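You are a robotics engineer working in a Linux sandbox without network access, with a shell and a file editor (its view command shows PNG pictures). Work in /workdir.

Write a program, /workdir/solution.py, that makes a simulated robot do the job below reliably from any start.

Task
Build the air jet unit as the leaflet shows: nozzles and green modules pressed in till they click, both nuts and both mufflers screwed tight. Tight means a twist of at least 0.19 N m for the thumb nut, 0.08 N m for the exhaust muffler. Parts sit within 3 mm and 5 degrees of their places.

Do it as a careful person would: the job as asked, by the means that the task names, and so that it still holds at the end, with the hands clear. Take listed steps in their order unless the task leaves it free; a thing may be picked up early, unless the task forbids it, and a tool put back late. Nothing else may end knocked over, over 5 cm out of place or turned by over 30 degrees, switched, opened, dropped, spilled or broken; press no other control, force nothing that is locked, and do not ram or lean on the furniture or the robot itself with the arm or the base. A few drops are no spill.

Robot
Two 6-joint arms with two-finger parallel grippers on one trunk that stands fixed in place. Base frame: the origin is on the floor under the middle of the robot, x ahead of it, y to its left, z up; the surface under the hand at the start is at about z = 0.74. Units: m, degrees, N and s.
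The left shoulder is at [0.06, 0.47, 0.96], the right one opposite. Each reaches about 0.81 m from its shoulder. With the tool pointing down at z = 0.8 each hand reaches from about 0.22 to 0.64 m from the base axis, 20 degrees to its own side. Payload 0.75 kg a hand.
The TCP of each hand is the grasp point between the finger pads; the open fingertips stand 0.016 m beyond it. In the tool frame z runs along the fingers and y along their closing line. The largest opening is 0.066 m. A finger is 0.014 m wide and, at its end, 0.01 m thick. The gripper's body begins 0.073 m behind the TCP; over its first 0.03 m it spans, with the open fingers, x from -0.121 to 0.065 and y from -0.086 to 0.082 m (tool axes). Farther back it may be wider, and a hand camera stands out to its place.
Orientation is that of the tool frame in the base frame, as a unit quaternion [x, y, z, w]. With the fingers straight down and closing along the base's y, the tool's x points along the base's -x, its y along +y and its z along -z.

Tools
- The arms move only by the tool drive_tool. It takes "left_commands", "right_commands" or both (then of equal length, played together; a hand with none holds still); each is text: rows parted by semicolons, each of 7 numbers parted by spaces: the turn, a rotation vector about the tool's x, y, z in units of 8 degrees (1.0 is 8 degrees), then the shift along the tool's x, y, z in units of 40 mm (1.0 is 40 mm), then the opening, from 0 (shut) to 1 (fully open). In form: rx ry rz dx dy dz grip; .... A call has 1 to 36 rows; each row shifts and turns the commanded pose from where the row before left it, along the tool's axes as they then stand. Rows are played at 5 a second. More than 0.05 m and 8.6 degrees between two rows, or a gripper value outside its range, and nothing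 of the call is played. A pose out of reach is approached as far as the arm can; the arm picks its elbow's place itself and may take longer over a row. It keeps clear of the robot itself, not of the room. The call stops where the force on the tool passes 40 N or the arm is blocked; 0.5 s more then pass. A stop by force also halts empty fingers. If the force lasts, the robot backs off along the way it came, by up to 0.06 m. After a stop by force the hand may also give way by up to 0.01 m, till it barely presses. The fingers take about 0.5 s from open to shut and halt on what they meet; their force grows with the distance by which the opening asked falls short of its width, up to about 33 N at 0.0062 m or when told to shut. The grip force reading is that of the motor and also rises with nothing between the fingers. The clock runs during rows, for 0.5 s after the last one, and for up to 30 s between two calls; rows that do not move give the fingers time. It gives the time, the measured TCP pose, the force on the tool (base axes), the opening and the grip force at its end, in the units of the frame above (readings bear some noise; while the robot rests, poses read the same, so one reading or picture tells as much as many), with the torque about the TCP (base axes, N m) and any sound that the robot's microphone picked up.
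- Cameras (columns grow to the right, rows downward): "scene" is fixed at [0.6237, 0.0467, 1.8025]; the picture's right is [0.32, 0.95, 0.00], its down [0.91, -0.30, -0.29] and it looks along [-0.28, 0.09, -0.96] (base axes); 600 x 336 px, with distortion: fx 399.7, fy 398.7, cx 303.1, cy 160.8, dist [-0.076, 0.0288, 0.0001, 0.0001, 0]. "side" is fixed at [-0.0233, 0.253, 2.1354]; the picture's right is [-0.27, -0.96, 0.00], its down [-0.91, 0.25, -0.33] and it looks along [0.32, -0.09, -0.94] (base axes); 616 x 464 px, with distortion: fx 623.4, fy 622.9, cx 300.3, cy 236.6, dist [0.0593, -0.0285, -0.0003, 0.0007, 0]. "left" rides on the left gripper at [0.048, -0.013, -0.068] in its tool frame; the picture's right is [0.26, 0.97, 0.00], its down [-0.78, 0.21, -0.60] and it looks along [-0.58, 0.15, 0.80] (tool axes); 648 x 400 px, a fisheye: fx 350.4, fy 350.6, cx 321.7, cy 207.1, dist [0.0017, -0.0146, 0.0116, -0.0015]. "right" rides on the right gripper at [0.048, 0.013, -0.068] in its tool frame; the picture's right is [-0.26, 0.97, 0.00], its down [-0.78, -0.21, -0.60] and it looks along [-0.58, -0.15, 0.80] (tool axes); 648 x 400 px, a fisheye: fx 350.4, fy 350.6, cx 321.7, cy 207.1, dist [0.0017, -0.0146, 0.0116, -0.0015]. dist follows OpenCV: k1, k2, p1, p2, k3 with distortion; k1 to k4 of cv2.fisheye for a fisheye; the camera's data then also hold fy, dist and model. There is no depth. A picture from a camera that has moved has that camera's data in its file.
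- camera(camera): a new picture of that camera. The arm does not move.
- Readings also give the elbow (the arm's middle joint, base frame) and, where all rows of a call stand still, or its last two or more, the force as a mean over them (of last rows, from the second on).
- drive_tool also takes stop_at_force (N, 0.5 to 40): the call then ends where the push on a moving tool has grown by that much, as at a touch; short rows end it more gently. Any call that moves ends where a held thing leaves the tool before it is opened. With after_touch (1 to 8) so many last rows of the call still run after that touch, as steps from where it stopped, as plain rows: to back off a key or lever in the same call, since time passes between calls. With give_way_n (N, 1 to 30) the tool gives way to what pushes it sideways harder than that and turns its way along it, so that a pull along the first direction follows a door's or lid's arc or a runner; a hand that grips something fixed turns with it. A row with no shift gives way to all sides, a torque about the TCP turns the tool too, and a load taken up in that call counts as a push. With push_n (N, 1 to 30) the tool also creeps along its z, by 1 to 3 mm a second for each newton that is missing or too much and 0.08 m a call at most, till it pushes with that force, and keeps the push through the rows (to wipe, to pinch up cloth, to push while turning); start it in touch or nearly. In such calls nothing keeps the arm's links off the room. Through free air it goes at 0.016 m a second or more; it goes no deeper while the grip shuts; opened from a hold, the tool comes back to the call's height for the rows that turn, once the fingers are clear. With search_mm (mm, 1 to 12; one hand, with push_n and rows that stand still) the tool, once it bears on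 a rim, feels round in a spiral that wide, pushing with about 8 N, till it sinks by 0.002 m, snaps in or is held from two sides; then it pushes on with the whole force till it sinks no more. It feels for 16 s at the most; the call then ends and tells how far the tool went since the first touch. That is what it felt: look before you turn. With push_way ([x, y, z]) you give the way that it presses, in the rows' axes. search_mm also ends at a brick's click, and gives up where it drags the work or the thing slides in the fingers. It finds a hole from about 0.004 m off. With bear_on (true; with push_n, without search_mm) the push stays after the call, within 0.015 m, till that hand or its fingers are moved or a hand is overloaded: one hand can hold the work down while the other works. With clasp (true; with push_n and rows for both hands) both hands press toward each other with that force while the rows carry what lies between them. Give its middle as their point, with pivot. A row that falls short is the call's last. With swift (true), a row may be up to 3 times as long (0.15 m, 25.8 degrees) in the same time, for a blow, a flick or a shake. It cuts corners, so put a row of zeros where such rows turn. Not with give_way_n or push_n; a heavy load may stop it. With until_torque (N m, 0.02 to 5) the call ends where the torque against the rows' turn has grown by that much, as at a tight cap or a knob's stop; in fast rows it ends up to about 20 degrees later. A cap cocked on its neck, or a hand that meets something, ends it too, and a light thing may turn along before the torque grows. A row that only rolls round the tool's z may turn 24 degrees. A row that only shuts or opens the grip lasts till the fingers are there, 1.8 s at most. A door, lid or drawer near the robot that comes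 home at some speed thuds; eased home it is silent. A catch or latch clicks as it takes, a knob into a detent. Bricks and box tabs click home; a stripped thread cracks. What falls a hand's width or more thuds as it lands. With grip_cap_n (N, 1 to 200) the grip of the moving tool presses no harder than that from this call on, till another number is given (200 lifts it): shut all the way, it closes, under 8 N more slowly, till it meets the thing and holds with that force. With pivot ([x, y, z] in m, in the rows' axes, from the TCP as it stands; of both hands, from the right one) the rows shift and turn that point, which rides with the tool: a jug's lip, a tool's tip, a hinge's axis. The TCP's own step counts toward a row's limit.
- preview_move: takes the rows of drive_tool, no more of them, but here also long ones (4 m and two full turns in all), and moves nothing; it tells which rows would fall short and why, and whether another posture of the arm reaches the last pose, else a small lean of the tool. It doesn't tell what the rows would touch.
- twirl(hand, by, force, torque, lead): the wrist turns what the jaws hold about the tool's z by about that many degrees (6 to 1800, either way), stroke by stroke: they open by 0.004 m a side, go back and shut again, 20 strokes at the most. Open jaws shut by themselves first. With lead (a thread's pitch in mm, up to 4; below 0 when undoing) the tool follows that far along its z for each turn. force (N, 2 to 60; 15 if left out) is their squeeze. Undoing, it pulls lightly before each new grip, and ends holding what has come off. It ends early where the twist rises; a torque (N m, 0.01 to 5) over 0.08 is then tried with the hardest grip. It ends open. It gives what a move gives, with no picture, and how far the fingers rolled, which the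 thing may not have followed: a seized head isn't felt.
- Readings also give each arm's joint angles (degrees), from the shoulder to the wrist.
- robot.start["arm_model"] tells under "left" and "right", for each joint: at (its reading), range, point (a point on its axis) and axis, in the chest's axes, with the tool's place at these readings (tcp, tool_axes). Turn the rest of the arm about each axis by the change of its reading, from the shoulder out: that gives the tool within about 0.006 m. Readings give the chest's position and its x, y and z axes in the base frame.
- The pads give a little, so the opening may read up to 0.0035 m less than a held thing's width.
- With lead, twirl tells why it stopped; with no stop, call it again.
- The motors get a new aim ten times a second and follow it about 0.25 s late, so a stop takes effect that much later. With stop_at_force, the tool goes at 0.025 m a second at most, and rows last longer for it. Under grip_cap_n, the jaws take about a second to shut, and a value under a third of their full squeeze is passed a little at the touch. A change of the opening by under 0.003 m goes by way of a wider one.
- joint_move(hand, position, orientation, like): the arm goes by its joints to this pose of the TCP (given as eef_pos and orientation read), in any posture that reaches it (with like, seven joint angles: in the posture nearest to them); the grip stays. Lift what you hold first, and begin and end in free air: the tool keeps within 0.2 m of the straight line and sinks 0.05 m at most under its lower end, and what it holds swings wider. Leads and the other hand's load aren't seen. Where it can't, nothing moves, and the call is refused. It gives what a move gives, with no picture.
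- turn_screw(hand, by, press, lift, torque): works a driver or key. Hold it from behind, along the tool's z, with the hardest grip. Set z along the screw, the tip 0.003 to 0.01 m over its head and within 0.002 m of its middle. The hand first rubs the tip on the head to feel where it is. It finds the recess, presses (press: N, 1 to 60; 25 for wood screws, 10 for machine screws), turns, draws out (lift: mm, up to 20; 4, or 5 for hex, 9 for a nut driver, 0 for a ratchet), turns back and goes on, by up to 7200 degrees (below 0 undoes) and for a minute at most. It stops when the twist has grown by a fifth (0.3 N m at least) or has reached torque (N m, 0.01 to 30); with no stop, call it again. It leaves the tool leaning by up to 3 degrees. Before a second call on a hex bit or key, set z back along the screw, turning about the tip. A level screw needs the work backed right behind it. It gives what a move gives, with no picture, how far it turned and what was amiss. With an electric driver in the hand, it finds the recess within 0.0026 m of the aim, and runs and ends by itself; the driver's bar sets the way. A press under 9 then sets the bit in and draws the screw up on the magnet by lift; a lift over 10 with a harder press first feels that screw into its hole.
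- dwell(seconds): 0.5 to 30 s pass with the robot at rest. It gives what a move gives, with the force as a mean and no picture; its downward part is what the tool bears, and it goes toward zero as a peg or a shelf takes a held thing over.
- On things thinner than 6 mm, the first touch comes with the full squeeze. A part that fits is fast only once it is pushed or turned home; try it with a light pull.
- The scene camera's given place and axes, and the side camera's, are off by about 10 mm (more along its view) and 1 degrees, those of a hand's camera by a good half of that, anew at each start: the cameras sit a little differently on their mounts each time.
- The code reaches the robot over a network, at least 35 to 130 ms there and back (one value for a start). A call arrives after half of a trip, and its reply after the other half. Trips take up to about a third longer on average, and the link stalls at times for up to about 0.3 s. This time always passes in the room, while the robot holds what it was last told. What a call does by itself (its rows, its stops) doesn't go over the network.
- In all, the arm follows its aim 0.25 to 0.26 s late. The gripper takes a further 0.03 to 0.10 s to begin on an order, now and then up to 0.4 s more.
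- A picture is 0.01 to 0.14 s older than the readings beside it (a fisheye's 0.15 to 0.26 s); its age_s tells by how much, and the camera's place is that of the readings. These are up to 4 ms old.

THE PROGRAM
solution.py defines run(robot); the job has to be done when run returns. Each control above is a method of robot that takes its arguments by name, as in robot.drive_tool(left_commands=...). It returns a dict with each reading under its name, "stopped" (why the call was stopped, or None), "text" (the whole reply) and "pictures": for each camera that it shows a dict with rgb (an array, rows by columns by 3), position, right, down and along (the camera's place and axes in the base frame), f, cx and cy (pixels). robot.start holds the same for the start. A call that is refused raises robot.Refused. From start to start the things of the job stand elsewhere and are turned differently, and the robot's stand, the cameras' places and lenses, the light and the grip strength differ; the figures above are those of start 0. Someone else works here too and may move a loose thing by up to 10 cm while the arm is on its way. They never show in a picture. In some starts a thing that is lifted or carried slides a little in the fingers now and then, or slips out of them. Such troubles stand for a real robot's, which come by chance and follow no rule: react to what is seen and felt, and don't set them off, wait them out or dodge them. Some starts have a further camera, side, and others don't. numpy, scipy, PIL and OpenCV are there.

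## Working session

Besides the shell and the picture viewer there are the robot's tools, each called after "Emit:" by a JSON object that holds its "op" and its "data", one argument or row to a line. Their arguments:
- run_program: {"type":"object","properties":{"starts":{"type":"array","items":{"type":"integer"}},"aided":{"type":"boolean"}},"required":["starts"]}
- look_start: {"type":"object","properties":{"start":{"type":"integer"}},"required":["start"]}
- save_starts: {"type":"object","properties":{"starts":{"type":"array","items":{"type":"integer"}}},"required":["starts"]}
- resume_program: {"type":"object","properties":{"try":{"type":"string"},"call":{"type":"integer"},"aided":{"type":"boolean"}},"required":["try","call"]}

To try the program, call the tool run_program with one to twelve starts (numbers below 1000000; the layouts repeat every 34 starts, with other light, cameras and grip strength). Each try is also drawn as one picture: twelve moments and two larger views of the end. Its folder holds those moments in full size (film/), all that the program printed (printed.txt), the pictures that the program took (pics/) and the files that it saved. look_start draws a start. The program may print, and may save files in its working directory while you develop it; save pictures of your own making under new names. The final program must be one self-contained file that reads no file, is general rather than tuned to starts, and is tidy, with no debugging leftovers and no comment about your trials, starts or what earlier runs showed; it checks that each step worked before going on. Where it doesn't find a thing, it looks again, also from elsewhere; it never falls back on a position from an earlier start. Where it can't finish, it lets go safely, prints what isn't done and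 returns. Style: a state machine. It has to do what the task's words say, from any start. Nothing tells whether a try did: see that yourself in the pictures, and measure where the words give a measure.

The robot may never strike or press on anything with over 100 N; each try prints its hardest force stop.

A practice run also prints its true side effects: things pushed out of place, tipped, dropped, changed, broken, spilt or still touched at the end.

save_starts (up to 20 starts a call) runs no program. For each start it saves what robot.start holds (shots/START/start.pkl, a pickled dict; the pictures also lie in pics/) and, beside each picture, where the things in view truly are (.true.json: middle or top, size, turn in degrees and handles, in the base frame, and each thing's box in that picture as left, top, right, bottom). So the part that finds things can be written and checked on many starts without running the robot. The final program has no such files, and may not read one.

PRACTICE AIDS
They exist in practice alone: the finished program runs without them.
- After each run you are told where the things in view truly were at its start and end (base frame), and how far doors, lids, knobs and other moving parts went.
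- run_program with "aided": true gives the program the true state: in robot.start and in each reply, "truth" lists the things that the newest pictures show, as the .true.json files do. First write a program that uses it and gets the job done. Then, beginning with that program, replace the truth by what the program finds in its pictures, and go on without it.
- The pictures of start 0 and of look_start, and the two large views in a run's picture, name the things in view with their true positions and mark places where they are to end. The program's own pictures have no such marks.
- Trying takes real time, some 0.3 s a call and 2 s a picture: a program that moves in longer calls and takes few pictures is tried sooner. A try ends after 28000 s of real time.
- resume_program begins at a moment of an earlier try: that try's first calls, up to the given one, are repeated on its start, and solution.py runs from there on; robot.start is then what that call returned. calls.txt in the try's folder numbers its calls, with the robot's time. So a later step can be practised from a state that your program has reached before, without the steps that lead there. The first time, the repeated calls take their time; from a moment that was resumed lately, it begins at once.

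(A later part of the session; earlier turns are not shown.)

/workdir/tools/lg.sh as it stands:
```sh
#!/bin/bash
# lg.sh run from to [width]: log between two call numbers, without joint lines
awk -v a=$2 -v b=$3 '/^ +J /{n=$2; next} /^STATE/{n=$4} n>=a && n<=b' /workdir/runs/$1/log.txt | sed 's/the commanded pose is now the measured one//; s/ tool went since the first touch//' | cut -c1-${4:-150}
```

```bash
cd /workdir; tools/lg.sh 029_start155 186 290 170 | grep -v "   pic "
```

```text
   settled 5 [-0.64 -0.52  1.07] [-0.15 -0.11  0.09]
   obs manifold 0.74 239 [-0.13  0.01 -0.02] [-0.03  0.07  0.03]
   load nozzle 0.9 52 [ 0.47  0.07 -0.3 ] [-0.51 -0.05  0.03] 
   aligned [-0.66 -0.61  0.67 -0.6  -0.19  0.13]
STATE sink call 191 t 395.1 fit nozzle
   lower 6.33 7.86 [0.5 0.5 3.8]
   lower 2.8 5.85 [-4.   3.7  6. ]
STATE click call 193 t 398.0 fit nozzle
   STOP left [-1.9  1.4 -0.3] the left: [0.0041, -0.0029, -0.0052] | stopped in row 3 (left hand): it sank and bears again, or is held from two sides; 
   pressed 20 0.82
   obs manifold 0.76 223 [ 0.03 -0.02  0.15] [-0.01  0.   -0.  ]
   load nozzle 0.46 26 [-2.36 -0.01 -2.26] [-0.1   0.63  0.  ] 
   load nozzle 0.23 12 [-2.85 -0.17 -2.2 ] [-0.03  0.13 -0.01] slid
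   load nozzle 0.3 14 [-0.57  0.43 -1.85] [0.02 0.51 0.2 ] slid
   load nozzle 0.53 28 [ 0.07  0.28 -0.77] [-0.06  0.22 -0.12] slid
   load nozzle 0.44 23 [-0.83 -0.27  0.15] [-0.33  0.54 -0.01] slid
   load nozzle 0.05 2 [ 0.02 -0.01  0.04] [ 0.01  0.01 -0.  ] slid
   load nozzle 0.57 32 [-2.28  0.05 -2.06] [-0.19  0.71  0.02] slid
   load nozzle 0.2 10 [-1.95  0.06 -2.12] [0.02 0.28 0.01] slid
   load nozzle 0.76 42 [-1.95  0.11 -1.93] [-0.4   1.08  0.09] slid
   load nozzle 0.38 18 [-2.94 -0.09 -2.58] [-0.03  0.7  -0.01] slid
   sunk [ 3.58  0.19  3.    0.15  8.18 -0.33]
   STOP left [ 4.2 -6.7  9.6] the left: [-0.0021, 0.0022, -0.0001]
   pressed 28 2.56
   obs manifold 0.69 232 [ 0.09 -0.09 -0.18] [ 0.04  0.08 -0.17]
   load nozzle 0.92 44 [ 1.29  0.02 -0.9 ] [ 0.04  2.   -0.01] 
   sunk [-0.16  0.38  3.79 -0.73  6.44 -0.38]
   STOP left [-5.6  6.3 18. ] 
   pressed 30 -13.84
   obs manifold 0.67 200 [-0.07  0.24 -0.1 ] [0.06 0.   0.01]
   load nozzle 0.07 3 [-2.62 -0.53 -1.72] [-0.02 -0.09  0.11] 
   load nozzle 0.02 1 [0.06 0.01 0.04] [-0.01  0.02  0.  ] slid
   load nozzle 0.03 1 [-0.38 -0.05 -0.23] [ 0.03 -0.04 -0.02] slid
   load nozzle 0.19 9 [-1.38 -0.27 -0.93] [-0.19  0.07  0.2 ] slid
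   load nozzle 0.18 8 [-2.02 -0.39 -1.39] [-0.39  0.46  0.12] slid
   load nozzle 0.03 1 [-0.37 -0.06 -0.21] [ 0.07 -0.13  0.01] slid
   load nozzle 0.17 7 [-3.02 -0.64 -1.97] [-0.16  0.07  0.18] slid
   load nozzle 0.04 2 [-2.   -0.34 -1.33] [ 0.03 -0.21  0.05] slid
   load nozzle 0.24 11 [-3.22 -0.65 -2.19] [-0.27  0.16  0.26] slid
   load nozzle 0.02 1 [-1.77 -0.27 -1.22] [ 0.01 -0.18  0.03] slid
   sunk [ 10.36  -0.37 -13.42  -0.76   4.41  -0.71]
SETBACK call 202 click the nozzle did not go into its seat
STATE recover call 202 t 427.6 fit nozzle
STATE carry call 203 t 431.5 fit nozzle
   slid [-6.27  0.27  2.25  0.19 13.03 -0.08]
   drop 0.57 [463.65 180.73 764.  ] True
STATE align call 203 t 431.5 fit nozzle
   obs manifold 0.85 261 [ 0.26  0.22 -0.26] [-0.03  0.06  0.01]
   load nozzle 0.22 15 [-3.09 -0.52 -2.09] [-0.42  0.22  0.19] 
   load nozzle 0.08 5 [ 0.18 -0.03  0.13] [ 0.06  0.08 -0.  ] slid
   load nozzle 0.1 6 [-1.63 -0.16 -0.84] [ 0.11 -0.36 -0.07] slid
   load nozzle 0.27 18 [-1.81  0.19 -1.34] [-0.47 -1.1  -0.02] slid
   load nozzle 0.26 17 [-1.44 -0.37 -1.18] [-0.36  0.85  0.12] slid
   load nozzle 0.1 7 [-0.8  -0.02 -0.32] [ 0.04 -0.54 -0.  ] slid
   load nozzle 0.32 24 [-2.65  0.09 -2.97] [-1.73  1.24  0.49] slid
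   load nozzle 0.27 17 [-3.77 -0.26 -2.49] [-0.69 -0.89  0.13] slid
   load nozzle 0.32 22 [-3.83  0.13 -2.65] [-0.67 -1.    0.24] slid
   load nozzle 0.15 9 [-2.62 -0.55 -1.87] [0.02 0.48 0.07] slid
   settled 4 [ 0.5   0.37 -0.06] [-0.15  0.26  0.31]
   obs manifold 0.8 232 [-0.23 -0.14 -0.15] [ 0.02  0.02 -0.04]
   load nozzle 0.22 15 [-3.09 -0.52 -2.24] [-0.28  0.5   0.15] 
   load nozzle 0.13 6 [ 0.17 -0.01  0.12] [0.   0.09 0.  ] slid
   load nozzle 0.07 4 [-1.5  -0.12 -0.46] [ 0.28 -0.69 -0.09] slid
   load nozzle 0.26 17 [-1.83  0.15 -1.23] [-0.38 -1.29 -0.02] slid
   load nozzle 0.24 16 [-1.46 -0.37 -1.19] [-0.35  0.8   0.12] slid
   load nozzle 0.14 7 [-0.5  -0.06 -0.09] [ 0.18 -0.38 -0.02] slid
   load nozzle 0.08 5 [ 0.41 -0.02  0.22] [ 0.07  0.2  -0.02] slid
   load nozzle 0.21 14 [-3.39 -0.43 -2.33] [-0.53 -0.04  0.14] slid
   load nozzle 0.05 3 [-1.97 -0.43 -1.37] [-0.06  0.15  0.12] slid
   load nozzle 0.15 10 [-2.7  -0.6  -1.91] [0.08 0.53 0.08] slid
   aligned [ 0.21  0.5  -0.35  0.01  0.23  0.29]
STATE sink call 212 t 441.5 fit nozzle
   lower 7.35 5.87 [ 1.3 -0.6  2.4]
   lower 2.85 1.79 [-1.3  1.6  0.7]
STATE click call 214 t 444.8 fit nozzle
   STOP left [ 0.1  2.  10.4] the left: [0.0001, -0.0002, 0.0001]
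   pressed 20 -1.95
   obs manifold 0.8 251 [ 0.5  -0.44 -0.03] [-0.03 -0.1   0.02]
   load nozzle 0.18 10 [-2.93 -0.6  -2.08] [-0.25  0.41  0.16] 
   load nozzle 0.03 1 [0.24 0.03 0.14] [-0.03  0.08  0.  ] slid
   load nozzle 0.03 1 [ 0.2   0.03 -0.03] [-0.07  0.16  0.02] slid
   load nozzle 0.15 8 [-1.15 -0.17 -0.86] [-0.12  0.05  0.13] slid
   load nozzle 0.15 11 [-1.77 -0.3  -1.31] [-0.17  0.3   0.07] slid
   load nozzle 0.05 2 [-0.39 -0.06 -0.22] [ 0.08 -0.14  0.01] slid
   load nozzle 0.2 10 [-3.07 -0.47 -2.11] [-0.24  0.07  0.16] slid
   load nozzle 0.16 10 [-3.13 -0.56 -2.18] [-0.29  0.36  0.13] slid
   load nozzle 0.11 5 [-2.42 -0.45 -1.71] [-0.28  0.27  0.21] slid
   load nozzle 0.14 8 [-3.12 -0.5  -2.2 ] [-0.12  0.09  0.08] slid
   sunk [ 1.34  0.22 -1.56  0.14 -0.63 -0.57]
   STOP left [-6.1  2.3 11.8] the left: [-0.0005, -0.0004, 0.0]
   pressed 28 -1.32
   obs manifold 0.79 238 [-0.58  0.5  -0.09] [ 0.06  0.08 -0.12]
   load nozzle 0.22 13 [-2.77 -0.66 -2.01] [-0.25  0.6   0.17] 
   load nozzle 0.0 0 [0. 0. 0.] [0. 0. 0.] slid
   load nozzle 0.0 0 [0. 0. 0.] [0. 0. 0.] slid
   load nozzle 0.16 10 [-1.1  -0.18 -0.81] [-0.11  0.06  0.14] slid
   load nozzle 0.27 13 [-1.61 -0.34 -1.2 ] [-0.26  0.5   0.09] slid
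   load nozzle 0.03 1 [0.12 0.02 0.07] [-0.03  0.05 -0.  ] slid
   load nozzle 0.22 12 [-3.14 -0.47 -2.11] [-0.19 -0.04  0.15] slid
   load nozzle 0.25 14 [-2.88 -0.62 -2.02] [-0.29  0.6   0.15] slid
   load nozzle 0.18 10 [-2.56 -0.47 -1.77] [-0.24  0.2   0.2 ] slid
   load nozzle 0.12 7 [-2.66 -0.58 -1.83] [0.15 0.41 0.07] slid
   sunk [ 5.84  0.53 -1.21 -0.   -2.12 -2.06]
SETBACK call 220 click the nozzle did not go into its seat
STATE recover call 220 t 482.4 fit nozzle
STATE carry call 221 t 485.9 fit nozzle
   drop 0.57 [463.69 180.72 764.  ] True
STATE align call 221 t 485.9 fit nozzle
   obs manifold 0.85 265 [-0.01 -0.33 -0.4 ] [-0.04  0.12  0.05]
   load nozzle 0.22 14 [-2.28 -0.46 -1.72] [-0.27  0.69  0.14] 
   load nozzle 0.17 12 [-2.38  0.41 -1.64] [-1.11 -1.52  0.1 ] slid
   load nozzle 0.16 11 [-2.91  0.4  -1.82] [-1.11 -1.74  0.32] slid
   load nozzle 0.27 18 [-0.96  0.24 -0.88] [-0.33 -0.49 -0.08] slid
   load nozzle 0.36 25 [-1.85  0.37 -2.39] [ 0.11 -0.07 -0.06] slid
   load nozzle 0.09 6 [-0.21 -0.01 -0.07] [ 0.01 -0.13 -0.  ] slid
   load nozzle 0.19 13 [-2.19 -0.07 -2.14] [-1.2   0.99  0.36] slid
   load nozzle 0.23 15 [-2.91 -0.29 -1.82] [-0.3  -0.5   0.08] slid
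   load nozzle 0.26 18 [-3.01  0.12 -2.22] [-0.64 -0.7   0.24] slid
   load nozzle 0.19 12 [-2.   -0.57 -1.44] [0.09 1.04 0.07] slid
   settled 2 [ 0.61 -0.11 -0.07] [-0.09  0.14  0.2 ]
   obs manifold 0.82 231 [-0.2   0.    0.17] [-0.    0.01 -0.02]
   load nozzle 0.25 17 [-2.34 -0.47 -1.68] [-0.28  0.45  0.14] 
   load nozzle 0.07 3 [ 0.13 -0.03  0.14] [ 0.08  0.05 -0.01] slid
   load nozzle 0.16 9 [-0.93  0.01 -0.42] [-0.1  -0.31  0.03] slid
   load nozzle 0.18 13 [-0.63  0.01 -0.53] [-0.17 -0.16  0.02] slid
   load nozzle 0.31 21 [-1.79  0.37 -2.49] [ 0.07  0.08 -0.05] slid
   load nozzle 0.13 7 [ 0.03 -0.05  0.14] [ 0.16 -0.   -0.02] slid
   load nozzle 0.25 17 [-2.78 -0.29 -1.77] [-0.03 -0.51  0.07] slid
   load nozzle 0.22 14 [-2.85 -0.3  -1.92] [-0.43 -0.18  0.1 ] slid
   load nozzle 0.17 11 [-1.29 -0.4  -1.45] [-0.57  1.08  0.32] slid
   load nozzle 0.15 10 [-2.05 -0.59 -1.46] [0.2  1.05 0.07] slid
   aligned [0.52 0.42 0.25 0.03 0.11 0.18]
STATE sink call 228 t 492.4 fit nozzle
   lower 6.75 7.21 [-0.4 -1.1  1.7]
   lower 2.8 4.03 [-1.2  0.8  1.2]
STATE click call 230 t 495.7 fit nozzle
   STOP left [-3.9  1.8 11.3] the left: [0.0006, -0.0003, 0.0001]
   pressed 20 -1.79
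   obs manifold 0.78 251 [-0.17  0.5  -0.2 ] [0.03 0.01 0.03]
   load nozzle 0.17 9 [-2.23 -0.46 -1.53] [-0.22  0.4   0.13] 
   load nozzle 0.03 1 [0.24 0.03 0.14] [-0.03  0.07  0.  ] slid
   load nozzle 0.05 2 [ 0.17  0.02 -0.05] [-0.07  0.15  0.02] slid
   load nozzle 0.15 11 [-0.43 -0.04 -0.38] [-0.1   0.16  0.05] slid
   load nozzle 0.33 18 [-1.63  0.35 -2.47] [-0.02  0.49 -0.02] slid
   load nozzle 0.05 2 [-0.37 -0.06 -0.21] [ 0.07 -0.13  0.01] slid
   load nozzle 0.18 9 [-2.54 -0.29 -1.71] [-0.2  -0.09  0.11] slid
   load nozzle 0.15 7 [-2.47 -0.43 -1.68] [-0.23  0.3   0.1 ] slid
   load nozzle 0.21 10 [-2.21 -0.32 -1.46] [-0.12 -0.02  0.12] slid
   load nozzle 0.13 6 [-2.56 -0.4  -1.78] [-0.2   0.3   0.05] slid
   sunk [ 0.91  0.23 -1.62 -0.59 -0.1   0.83]
   STOP left [-1.7 -0.7  9.4] the left: [-0.0004, 0.0005, 0.0]
   pressed 28 -1.34
   obs manifold 0.84 255 [ 0.38 -0.1   0.12] [ 0.03 -0.06 -0.1 ]
   load nozzle 0.21 12 [-2.45 -0.42 -1.69] [-0.2   0.25  0.12] 
   load nozzle 0.2 10 [-3.73 -0.65 -2.51] [-0.07 -0.08  0.19] slid
   load nozzle 0.05 2 [-0.4  -0.05 -0.11] [ 0.08 -0.15 -0.03] slid
   load nozzle 0.16 11 [-0.5  -0.04 -0.43] [-0.07  0.08  0.04] slid
   load nozzle 0.35 17 [-1.64  0.33 -2.43] [ 0.08  0.42 -0.05] slid
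   load nozzle 0.05 2 [-0.2  -0.03 -0.11] [ 0.04 -0.07  0.  ] slid
   load nozzle 0.25 13 [-2.58 -0.33 -1.75] [-0.09 -0.17  0.09] slid
   load nozzle 0.15 11 [-2.47 -0.44 -1.69] [-0.29  0.43  0.11] slid
   load nozzle 0.16 10 [-2.22 -0.36 -1.58] [-0.06  0.03  0.1 ] slid
   load nozzle 0.12 7 [-2.47 -0.39 -1.71] [-0.18  0.28  0.05] slid
   sunk [ 5.16  1.38 -1.23 -0.56 -2.59  0.76]
SETBACK call 236 click the nozzle did not go into its seat
STATE recover call 236 t 533.4 fit nozzle
STATE carry call 237 t 537.0 fit nozzle
   drop 0.57 [463.79 180.68 764.  ] True
STATE align call 237 t 537.0 fit nozzle
   obs manifold 0.86 333 [-0.24 -0.43 -0.25] [0.02 0.21 0.03]
   load nozzle 0.1 4 [ 0.03  0.12 -0.12] [-0.26 -0.12  0.03] 
   load nozzle 0.22 13 [-1.48  0.38 -1.08] [-0.61 -1.1   0.02] slid
   load nozzle 0.25 13 [-3.09  0.22 -1.86] [-0.77 -1.78  0.22] slid
   load nozzle 0.16 7 [ 0.06 -0.21  0.04] [0.24 0.41 0.08] slid
   load nozzle 0.21 10 [ 0.49  0.26 -0.27] [-0.51  0.96  0.08] slid
   load nozzle 0.14 9 [-0.21 -0.03 -0.24] [-0.02  0.04  0.01] slid
   load nozzle 0.32 18 [-1.7   0.34 -1.43] [-0.87 -0.43  0.18] slid
   load nozzle 0.16 8 [ 0.44  0.27 -0.09] [-0.3   0.41 -0.  ] slid
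   load nozzle 0.32 19 [-3.12  0.28 -2.39] [-0.67 -0.93  0.23] slid
   load nozzle 0.17 8 [-1.43 -0.34 -0.95] [0.32 0.07 0.05] slid
   settled 4 [-0.85  0.14 -1.44] [ 0.02 -0.1  -0.18]
   obs manifold 0.87 325 [-0.04  0.15 -0.02] [0.03 0.22 0.02]
   load nozzle 0.25 13 [-2.21 -0.42 -1.52] [-0.24  0.32  0.13] 
   load nozzle 0.1 6 [ 0.62 -0.02  0.47] [ 0.14  0.2  -0.02] slid
   load nozzle 0.07 4 [-0.88 -0.06 -0.4 ] [ 0.06 -0.26 -0.03] slid
   load nozzle 0.2 9 [-0.67  0.07 -0.4 ] [-0.26 -0.47  0.01] slid
   load nozzle 0.29 15 [-0.65 -0.27 -0.44] [-0.19  0.44  0.07] slid
   load nozzle 0.14 7 [-0.15 -0.06 -0.15] [0.05 0.07 0.  ] slid
   load nozzle 0.27 13 [-2.71 -0.29 -1.65] [-0.14 -0.49  0.11] slid
   load nozzle 0.27 12 [-2.82 -0.19 -1.74] [-0.29 -1.    0.06] slid
   load nozzle 0.11 5 [-1.79 -0.41 -1.17] [-0.15  0.1   0.16] slid
   load nozzle 0.18 9 [-1.6  -0.43 -1.11] [0.28 0.43 0.05] slid
   aligned [-0.81  0.53 -1.39  0.22 -0.03 -0.04]
STATE sink call 246 t 546.9 fit nozzle
   lower 8.39 8.2 [ 0.4 -0.1  0.9]
   lower 3.89 3.32 [-1.8  1.6  2.1]
STATE click call 248 t 550.1 fit nozzle
   STOP left [-1.6  1.5  5.2] the left: [0.0127, -0.009, -0.0113] | stopped in row 3 (left hand): it sank and bears again, or is held from two sides; 
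   pressed 20 -13.3
   obs manifold 0.71 189 [-0.09 -0.03 -0.08] [ 0.1   0.08 -0.08]
   load nozzle 0.05 2 [-0.16 -0.01 -0.12] [ 0.01 -0.03 -0.  ] 
   load nozzle 0.02 1 [0.05 0.   0.03] [-0.01  0.02  0.  ] slid
   load nozzle 0.03 1 [-0.2  -0.02 -0.12] [ 0.02 -0.02 -0.01] slid
   load nozzle 0.04 2 [-0.59 -0.02 -0.36] [-0.01 -0.23  0.02] slid
   load nozzle 0.29 12 [-1.19  0.37 -0.97] [-0.21 -0.4   0.03] slid
   load nozzle 0.03 1 [-0.05 -0.01 -0.03] [ 0.01 -0.01  0.  ] slid
   load nozzle 0.03 1 [-0.21 -0.02 -0.14] [ 0.02 -0.04 -0.  ] slid
   load nozzle 0.05 2 [-0.45 -0.07 -0.29] [ 0.03 -0.06  0.  ] slid
   load nozzle 0.03 1 [-0.25 -0.03 -0.16] [ 0.02 -0.05 -0.  ] slid
   load nozzle 0.05 2 [-0.77 -0.02 -0.52] [-0.01 -0.25 -0.  ] slid
   sunk [ 16.65   0.29 -12.82   0.05  -1.85   0.51]
SETBACK call 251 click the nozzle did not go into its seat
STATE recover call 251 t 563.9 fit nozzle
STATE carry call 252 t 568.2 fit nozzle
   drop 0.57 [464.25 180.23 764.  ] True
STATE align call 252 t 568.2 fit nozzle
   obs manifold 0.88 274 [-0.37  0.02 -0.25] [-0.01  0.21 -0.01]
   load nozzle 0.07 5 [-0.03  0.12 -0.07] [-0.05 -0.13 -0.02] 
   load nozzle 0.11 7 [3.04 0.31 0.56] [-0.71  1.93  0.06] slid
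   load nozzle 0.12 8 [1.21 0.05 0.5 ] [-0.03  0.44  0.01] slid
   load nozzle 0.17 11 [-3.33 -0.33 -2.15] [-0.23 -1.37  0.25] slid
   load nozzle 0.05 3 [-2.07 -0.34 -1.4 ] [-0.02 -0.11  0.04] slid
   load nozzle 0.1 6 [ 1.83  0.37 -0.11] [-0.99  1.38  0.07] slid
   load nozzle 0.05 3 [-0.12  0.01 -0.13] [-0.01  0.03 -0.  ] slid
   load nozzle 0.07 4 [ 0.71 -0.02  0.27] [ 0.04  0.73 -0.01] slid
   load nozzle 0.1 7 [ 2.42 -0.02  1.12] [ 0.08  0.89 -0.04] slid
   load nozzle 0.03 2 [-1.85  0.04 -1.27] [-0.32 -1.13 -0.01] slid
   settled 0 [0.53 0.59 0.3 ] [-0.02  0.09  0.23]
   obs manifold 0.85 242 [-0.18  0.26 -0.15] [0.05 0.05 0.02]
   load nozzle 0.12 8 [ 0.33  0.43 -0.17] [-0.57  0.22  0.05] 
   load nozzle 0.25 13 [3.04 0.43 0.65] [-0.73  1.81  0.04] slid
   load nozzle 0.14 8 [1.3  0.1  0.35] [-0.17  0.57  0.06] slid
   load nozzle 0.14 11 [-3.44 -0.35 -2.22] [-0.21 -1.37  0.26] slid
   load nozzle 0.05 3 [-2.35 -0.51 -1.62] [-0.17  0.11  0.1 ] slid
   load nozzle 0.15 8 [1.95 0.32 0.41] [-0.65  1.3   0.03] slid
   load nozzle 0.03 2 [-0.41 -0.   -0.17] [ 0.01 -0.3  -0.  ] slid
   load nozzle 0.08 5 [0.81 0.37 0.11] [-0.4   0.61 -0.01] slid
   load nozzle 0.12 8 [-0.04  0.14 -0.23] [-0.39  0.02  0.13] slid
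   load nozzle 0.03 2 [-2.02  0.02 -1.4 ] [-0.35 -1.19 -0.  ] slid
   aligned [0.37 0.87 0.39 0.07 0.12 0.13]
STATE sink call 257 t 574.8 fit nozzle
   lower 6.61 6.73 [ 0.5 -0.7  1.3]
   lower 2.8 4.36 [-2.4  1.6  1.4]
STATE click call 259 t 578.6 fit nozzle
   STOP left [-5.8  3.3 12.2] the left: [-0.0004, 0.0005, 0.0]
   pressed 20 -1.38
   obs manifold 0.79 255 [-0.08  0.13  0.17] [ 0.02 -0.02  0.  ]
   load nozzle 0.0 0 [0. 0. 0.] [0. 0. 0.] 
   load nozzle 0.03 1 [0.19 0.02 0.11] [-0.03  0.06  0.  ] slid
   load nozzle 0.03 1 [-0.03 -0.   -0.02] [ 0. -0. -0.] slid
   load nozzle 0.06 4 [-0.57 -0.03 -0.36] [-0.01 -0.22  0.02] slid
   load nozzle 0.04 2 [-2.51 -0.61 -1.73] [-0.23  0.24  0.12] slid
   load nozzle 0.03 1 [0.02 0.   0.01] [-0.01  0.01  0.  ] slid
   load nozzle 0.1 4 [ 0.2   0.24 -0.05] [-0.13  0.03  0.  ] slid
   load nozzle 0.0 0 [0. 0. 0.] [0. 0. 0.] slid
   load nozzle 0.28 13 [ 2.05 -0.01  0.9 ] [ 0.06  1.17 -0.03] slid
   load nozzle 0.0 0 [0. 0. 0.] [0. 0. 0.] slid
   sunk [ 2.05 -0.12 -1.15 -0.13 -1.29 -1.12]
   STOP left [-2.5 -0.8  8.7] the left: [-0.0005, -0.0003, 0.0001]
   pressed 28 -1.18
   obs manifold 0.82 243 [-0.31  0.24  0.11] [ 0.27  0.14 -0.12]
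   load nozzle 0.06 3 [-2.91  0.04 -1.75] [-0.1  -1.13  0.01] 
   load nozzle 0.0 0 [0. 0. 0.] [0. 0. 0.] slid
   load nozzle 0.0 0 [0. 0. 0.] [ 0. -0.  0.] slid
   load nozzle 0.02 1 [-0.92 -0.03 -0.55] [ 0.04 -0.42  0.01] slid
   load nozzle 0.05 3 [-3.14 -0.51 -2.18] [-0.37  0.09  0.15] slid
   load nozzle 0.0 0 [0. 0. 0.] [0. 0. 0.] slid
   load nozzle 0.0 0 [0. 0. 0.] [0. 0. 0.] slid
   load nozzle 0.09 5 [-2.34  0.1  -1.44] [-0.24 -1.01  0.01] slid
   load nozzle 0.0 0 [0. 0. 0.] [ 0.  0. -0.] slid
   load nozzle 0.06 3 [-1.38 -0.01 -0.83] [-0.04 -0.59  0.  ] slid
   sunk [ 5.84  0.21 -1.25 -0.08 -3.21 -1.06]
SETBACK call 265 click the nozzle did not go into its seat
STATE recover call 265 t 616.8 fit nozzle
STATE carry call 266 t 620.5 fit nozzle
   drop 0.57 [464.43 180.12 764.  ] True
STATE align call 266 t 620.5 fit nozzle
   obs manifold 0.94 279 [ 0.44  0.02 -0.31] [ 0.05  0.21 -0.02]
   load nozzle 0.21 15 [-0.17  0.45 -0.48] [-0.63  0.02  0.05] 
   load nozzle 0.14 9 [2.98 0.29 0.62] [-0.59  1.98  0.04] slid
   load nozzle 0.14 9 [1.21 0.04 0.35] [-0.08  0.69  0.02] slid
   load nozzle 0.18 12 [-3.39 -0.32 -2.19] [-0.22 -1.36  0.25] slid
   load nozzle 0.03 2 [-1.99 -0.17 -1.19] [ 0.15 -0.44 -0.02] slid
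   load nozzle 0.09 6 [2.07 0.22 0.31] [-0.63  1.63  0.05] slid
   load nozzle 0.17 11 [-0.36  0.39 -0.53] [-0.34 -0.16  0.03] slid
   load nozzle 0.2 14 [0.81 0.44 0.01] [-0.44  0.72 -0.01] slid
   load nozzle 0.09 6 [ 1.34 -0.02  0.58] [ 0.04  0.79 -0.01] slid
   load nozzle 0.07 4 [-1.33  0.09 -0.88] [-0.2  -0.69 -0.02] slid
   settled 1 [-0.42  0.22  0.31] [ 0.04  0.06 -0.18]
   obs manifold 0.89 253 [-0.74  0.22 -0.14] [ 0.16  0.23 -0.12]
   load nozzle 0.03 2 [-0.22 -0.02 -0.11] [-0.01 -0.1   0.01] 
   load nozzle 0.16 8 [3.03 0.29 0.66] [-0.61  1.83  0.04] slid
   load nozzle 0.16 10 [ 1.23 -0.01  0.59] [ 0.1   0.45 -0.03] slid
   load nozzle 0.16 12 [-3.43 -0.35 -2.23] [-0.23 -1.36  0.26] slid
   load nozzle 0.07 4 [-2.55 -0.56 -1.78] [-0.28  0.23  0.13] slid
   load nozzle 0.09 5 [1.8  0.32 0.31] [-0.65  1.22  0.02] slid
   load nozzle 0.12 8 [3.47 0.07 1.36] [-0.09  1.46  0.01] slid
   load nozzle 0.1 6 [-2.36  0.11 -1.54] [-0.27 -1.02  0.  ] slid
   load nozzle 0.12 8 [ 0.03 -0.05  0.03] [ 0.1   0.05 -0.02] slid
   load nozzle 0.07 4 [-2.03  0.03 -1.42] [-0.36 -1.18 -0.01] slid
   aligned [-1.5   0.75  0.1   0.19  0.27 -0.29]
   settled 1 [-0.76 -0.03  0.23] [-0.05  0.12 -0.27]
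   obs manifold 0.89 262 [ 0.12 -0.05  0.16] [ 0.11  0.12 -0.05]
   load nozzle 0.13 9 [ 0.23  0.45 -0.23] [-0.58  0.16  0.04] 
   load nozzle 0.18 9 [2.99 0.3  0.71] [-0.58  1.75  0.03] slid
   load nozzle 0.13 8 [1.23 0.04 0.45] [-0.06  0.53  0.02] slid
   load nozzle 0.15 11 [-3.43 -0.35 -2.23] [-0.23 -1.34  0.26] slid
   load nozzle 0.05 3 [-2.85 -0.59 -2.03] [-0.45  0.33  0.17] slid
   load nozzle 0.11 6 [1.69 0.3  0.4 ] [-0.52  1.1  -0.  ] slid
   load nozzle 0.07 4 [1.13 0.06 0.36] [-0.17  0.86  0.04] slid
   load nozzle 0.03 2 [-1.68 -0.07 -1.16] [-0.   -0.47  0.  ] slid
   load nozzle 0.09 6 [-1.3   0.39 -0.87] [-0.54 -0.79  0.14] slid
   load nozzle 0.03 2 [-2.12  0.05 -1.43] [-0.41 -1.39 -0.01] slid
   aligned [-0.95  0.18  0.32  0.    0.12 -0.24]
STATE sink call 275 t 628.8 fit nozzle
   lower 6.68 7.03 [0.1 0.5 0.8]
   lower 2.8 2.13 [-3.2  2.8  1.8]
STATE click call 277 t 632.1 fit nozzle
   STOP left [1.4 1.5 8. ] the left: [-0.0017, 0.0014, -0.0005]
   pressed 20 -2.08
   obs manifold 0.79 252 [-0.36  0.38  0.05] [0.13 0.01 0.06]
   load nozzle 0.05 2 [0.18 0.04 0.1 ] [-0.02  0.03 -0.  ] 
   load nozzle 0.03 1 [0.2  0.02 0.12] [-0.03  0.06  0.  ] slid
   load nozzle 0.05 2 [ 0.2   0.03 -0.12] [-0.11  0.24  0.02] slid
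   load nozzle 0.13 8 [-2.66 -0.58 -1.9 ] [-0.   -0.28  0.36] slid
   load nozzle 0.08 4 [-3.28 -0.59 -2.36] [-0.26  0.21  0.11] slid
   load nozzle 0.05 2 [-0.34 -0.06 -0.19] [ 0.06 -0.11  0.01] slid
   load nozzle 0.08 3 [0.03 0.   0.02] [-0.01  0.02  0.  ] slid
   load nozzle 0.07 3 [0.21 0.04 0.13] [-0.02  0.04 -0.  ] slid
   load nozzle 0.07 3 [0.68 0.11 0.28] [-0.1   0.19  0.02] slid
   load nozzle 0.07 3 [0.18 0.04 0.11] [-0.02  0.03 -0.01] slid
   sunk [-0.76  0.24 -1.98  0.5  -0.72  1.17]
   STOP left [-7.9 -3.2  9. ] the left: [-0.0017, 0.0036, -0.0008]
   pressed 28 -2.57
   obs manifold 0.8 237 [-0.59  0.29 -0.13] [ 0.09 -0.01  0.15]
   load nozzle 0.06 2 [0.16 0.04 0.09] [-0.02  0.03 -0.  ] 
   load nozzle 0.02 1 [-0.1  -0.02 -0.06] [ 0.01 -0.02  0.  ] slid
   load nozzle 0.14 6 [1.2  0.03 0.35] [-0.08  0.6   0.02] slid
   load nozzle 0.02 1 [-0.72  0.03 -0.45] [-0.06 -0.36 -0.01] slid
   load nozzle 0.04 2 [-1.6   0.05 -0.94] [-0.06 -0.44  0.01] slid
   load nozzle 0.03 1 [-0.25 -0.04 -0.14] [ 0.05 -0.08  0.  ] slid
   load nozzle 0.09 3 [-0. -0.  0.] [-0.01  0.01  0.  ] slid
   load nozzle 0.05 2 [0.31 0.06 0.18] [-0.03  0.05 -0.01] slid
   load nozzle 0.02 1 [0.27 0.05 0.05] [-0.06  0.12  0.02] slid
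   load nozzle 0.0 0 [0.04 0.02 0.01] [-0.01  0.   -0.  ] slid
   sunk [-2.63  0.78 -2.45 -0.3  -2.09 -2.95]
   STOP left [-1.1  1.1  3. ] stops so far: 1, the hardest at 40 N | stopped in row 7 (left hand): the force on the tool passed its limit at 40 N (the readings are from a
   pressed 30 -1.78
   obs manifold 0.82 252 [-0.01 -0.1   0.2 ] [ 0.26  0.01 -0.15]
   load nozzle 0.0 0 [0. 0. 0.] [0. 0. 0.] 
   load nozzle 0.03 1 [0.29 0.04 0.18] [-0.04  0.09  0.  ] slid
   load nozzle 0.06 2 [ 0.09  0.01 -0.1 ] [-0.07  0.15  0.01] slid
   load nozzle 0.08 5 [-2.63 -0.56 -1.86] [-0.09 -0.2   0.37] slid
   load nozzle 0.12 6 [-3.11 -0.7  -2.14] [-0.4   0.36  0.17] slid
   load nozzle 0.03 1 [-0.21 -0.03 -0.11] [ 0.04 -0.06  0.  ] slid
   load nozzle 0.0 0 [0. 0. 0.] [0. 0. 0.] slid
   load nozzle 0.0 0 [0. 0. 0.] [0. 0. 0.] slid
   load nozzle 0.0 0 [0.02 0.01 0.01] [-0.  0. -0.] slid
   load nozzle 0.0 0 [0. 0. 0.] [0. 0. 0.] slid
   sunk [-0.13 -0.06 -1.86 -0.7  -2.7  -3.2 ]
STATE release call 286 t 673.0 fit nozzle
STATE review call 288 t 677.4 fit nozzle
   obs manifold 0.92 315 [0.12 0.13 0.08] [0.02 0.11 0.07]
   part nozzle 0.02 1 [ 0.03 -0.07 -0.  ] [ 0.05  0.03 -0.  ]
   part nozzle 0.0 0 [0.01 0.02 0.02] [-0.02  0.   -0.  ]
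   part nozzle 0.03 2 [-0.01 -0.08 -0.08] [ 0. -0. -0.]
```

```bash
cd /workdir; ls; wc src/*; ls runs | tail -30
```

```text
__pycache__
build.py
exp.py
log.txt
pics
probe.py
runs
shots
solution.py
src
start0
tools
v
      0       0       0 src/__pycache__
     40     280    2154 src/_dev.py
    159     714    5379 src/a_geom.py
    228    1520   12233 src/b_vision.py
     75     497    3232 src/c_kin.py
     56     394    2707 src/d_hand.py
     56     650    3787 src/e_parts.py
     88     416    3335 src/f_world.py
    198    1130   10049 src/g_arm.py
     75     462    3349 src/h_sight.py
      5      58     325 src/head.txt
    136     896    7197 src/i_find.py
     91     584    4358 src/i_lost.py
    294    2297   16576 src/j_plan.py
    276    1702   14595 src/k_bench.py
    635    3625   32017 src/l_job.py
   2412   15225  121293 total
025_start86
025_start90
025_start95
025_start97
026_start104
026_start105
026_start106
026_start107
026_start108
026_start109
026_start110
026_start111
026_start112
026_start113
026_start124
026_start129
027_start22
028_start22
029_start149
029_start150
029_start152
029_start155
029_start156
029_start157
029_start158
029_start159
029_start160
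029_start161
029_start162
029_start164wc: src/__pycache__: Is a directory
```

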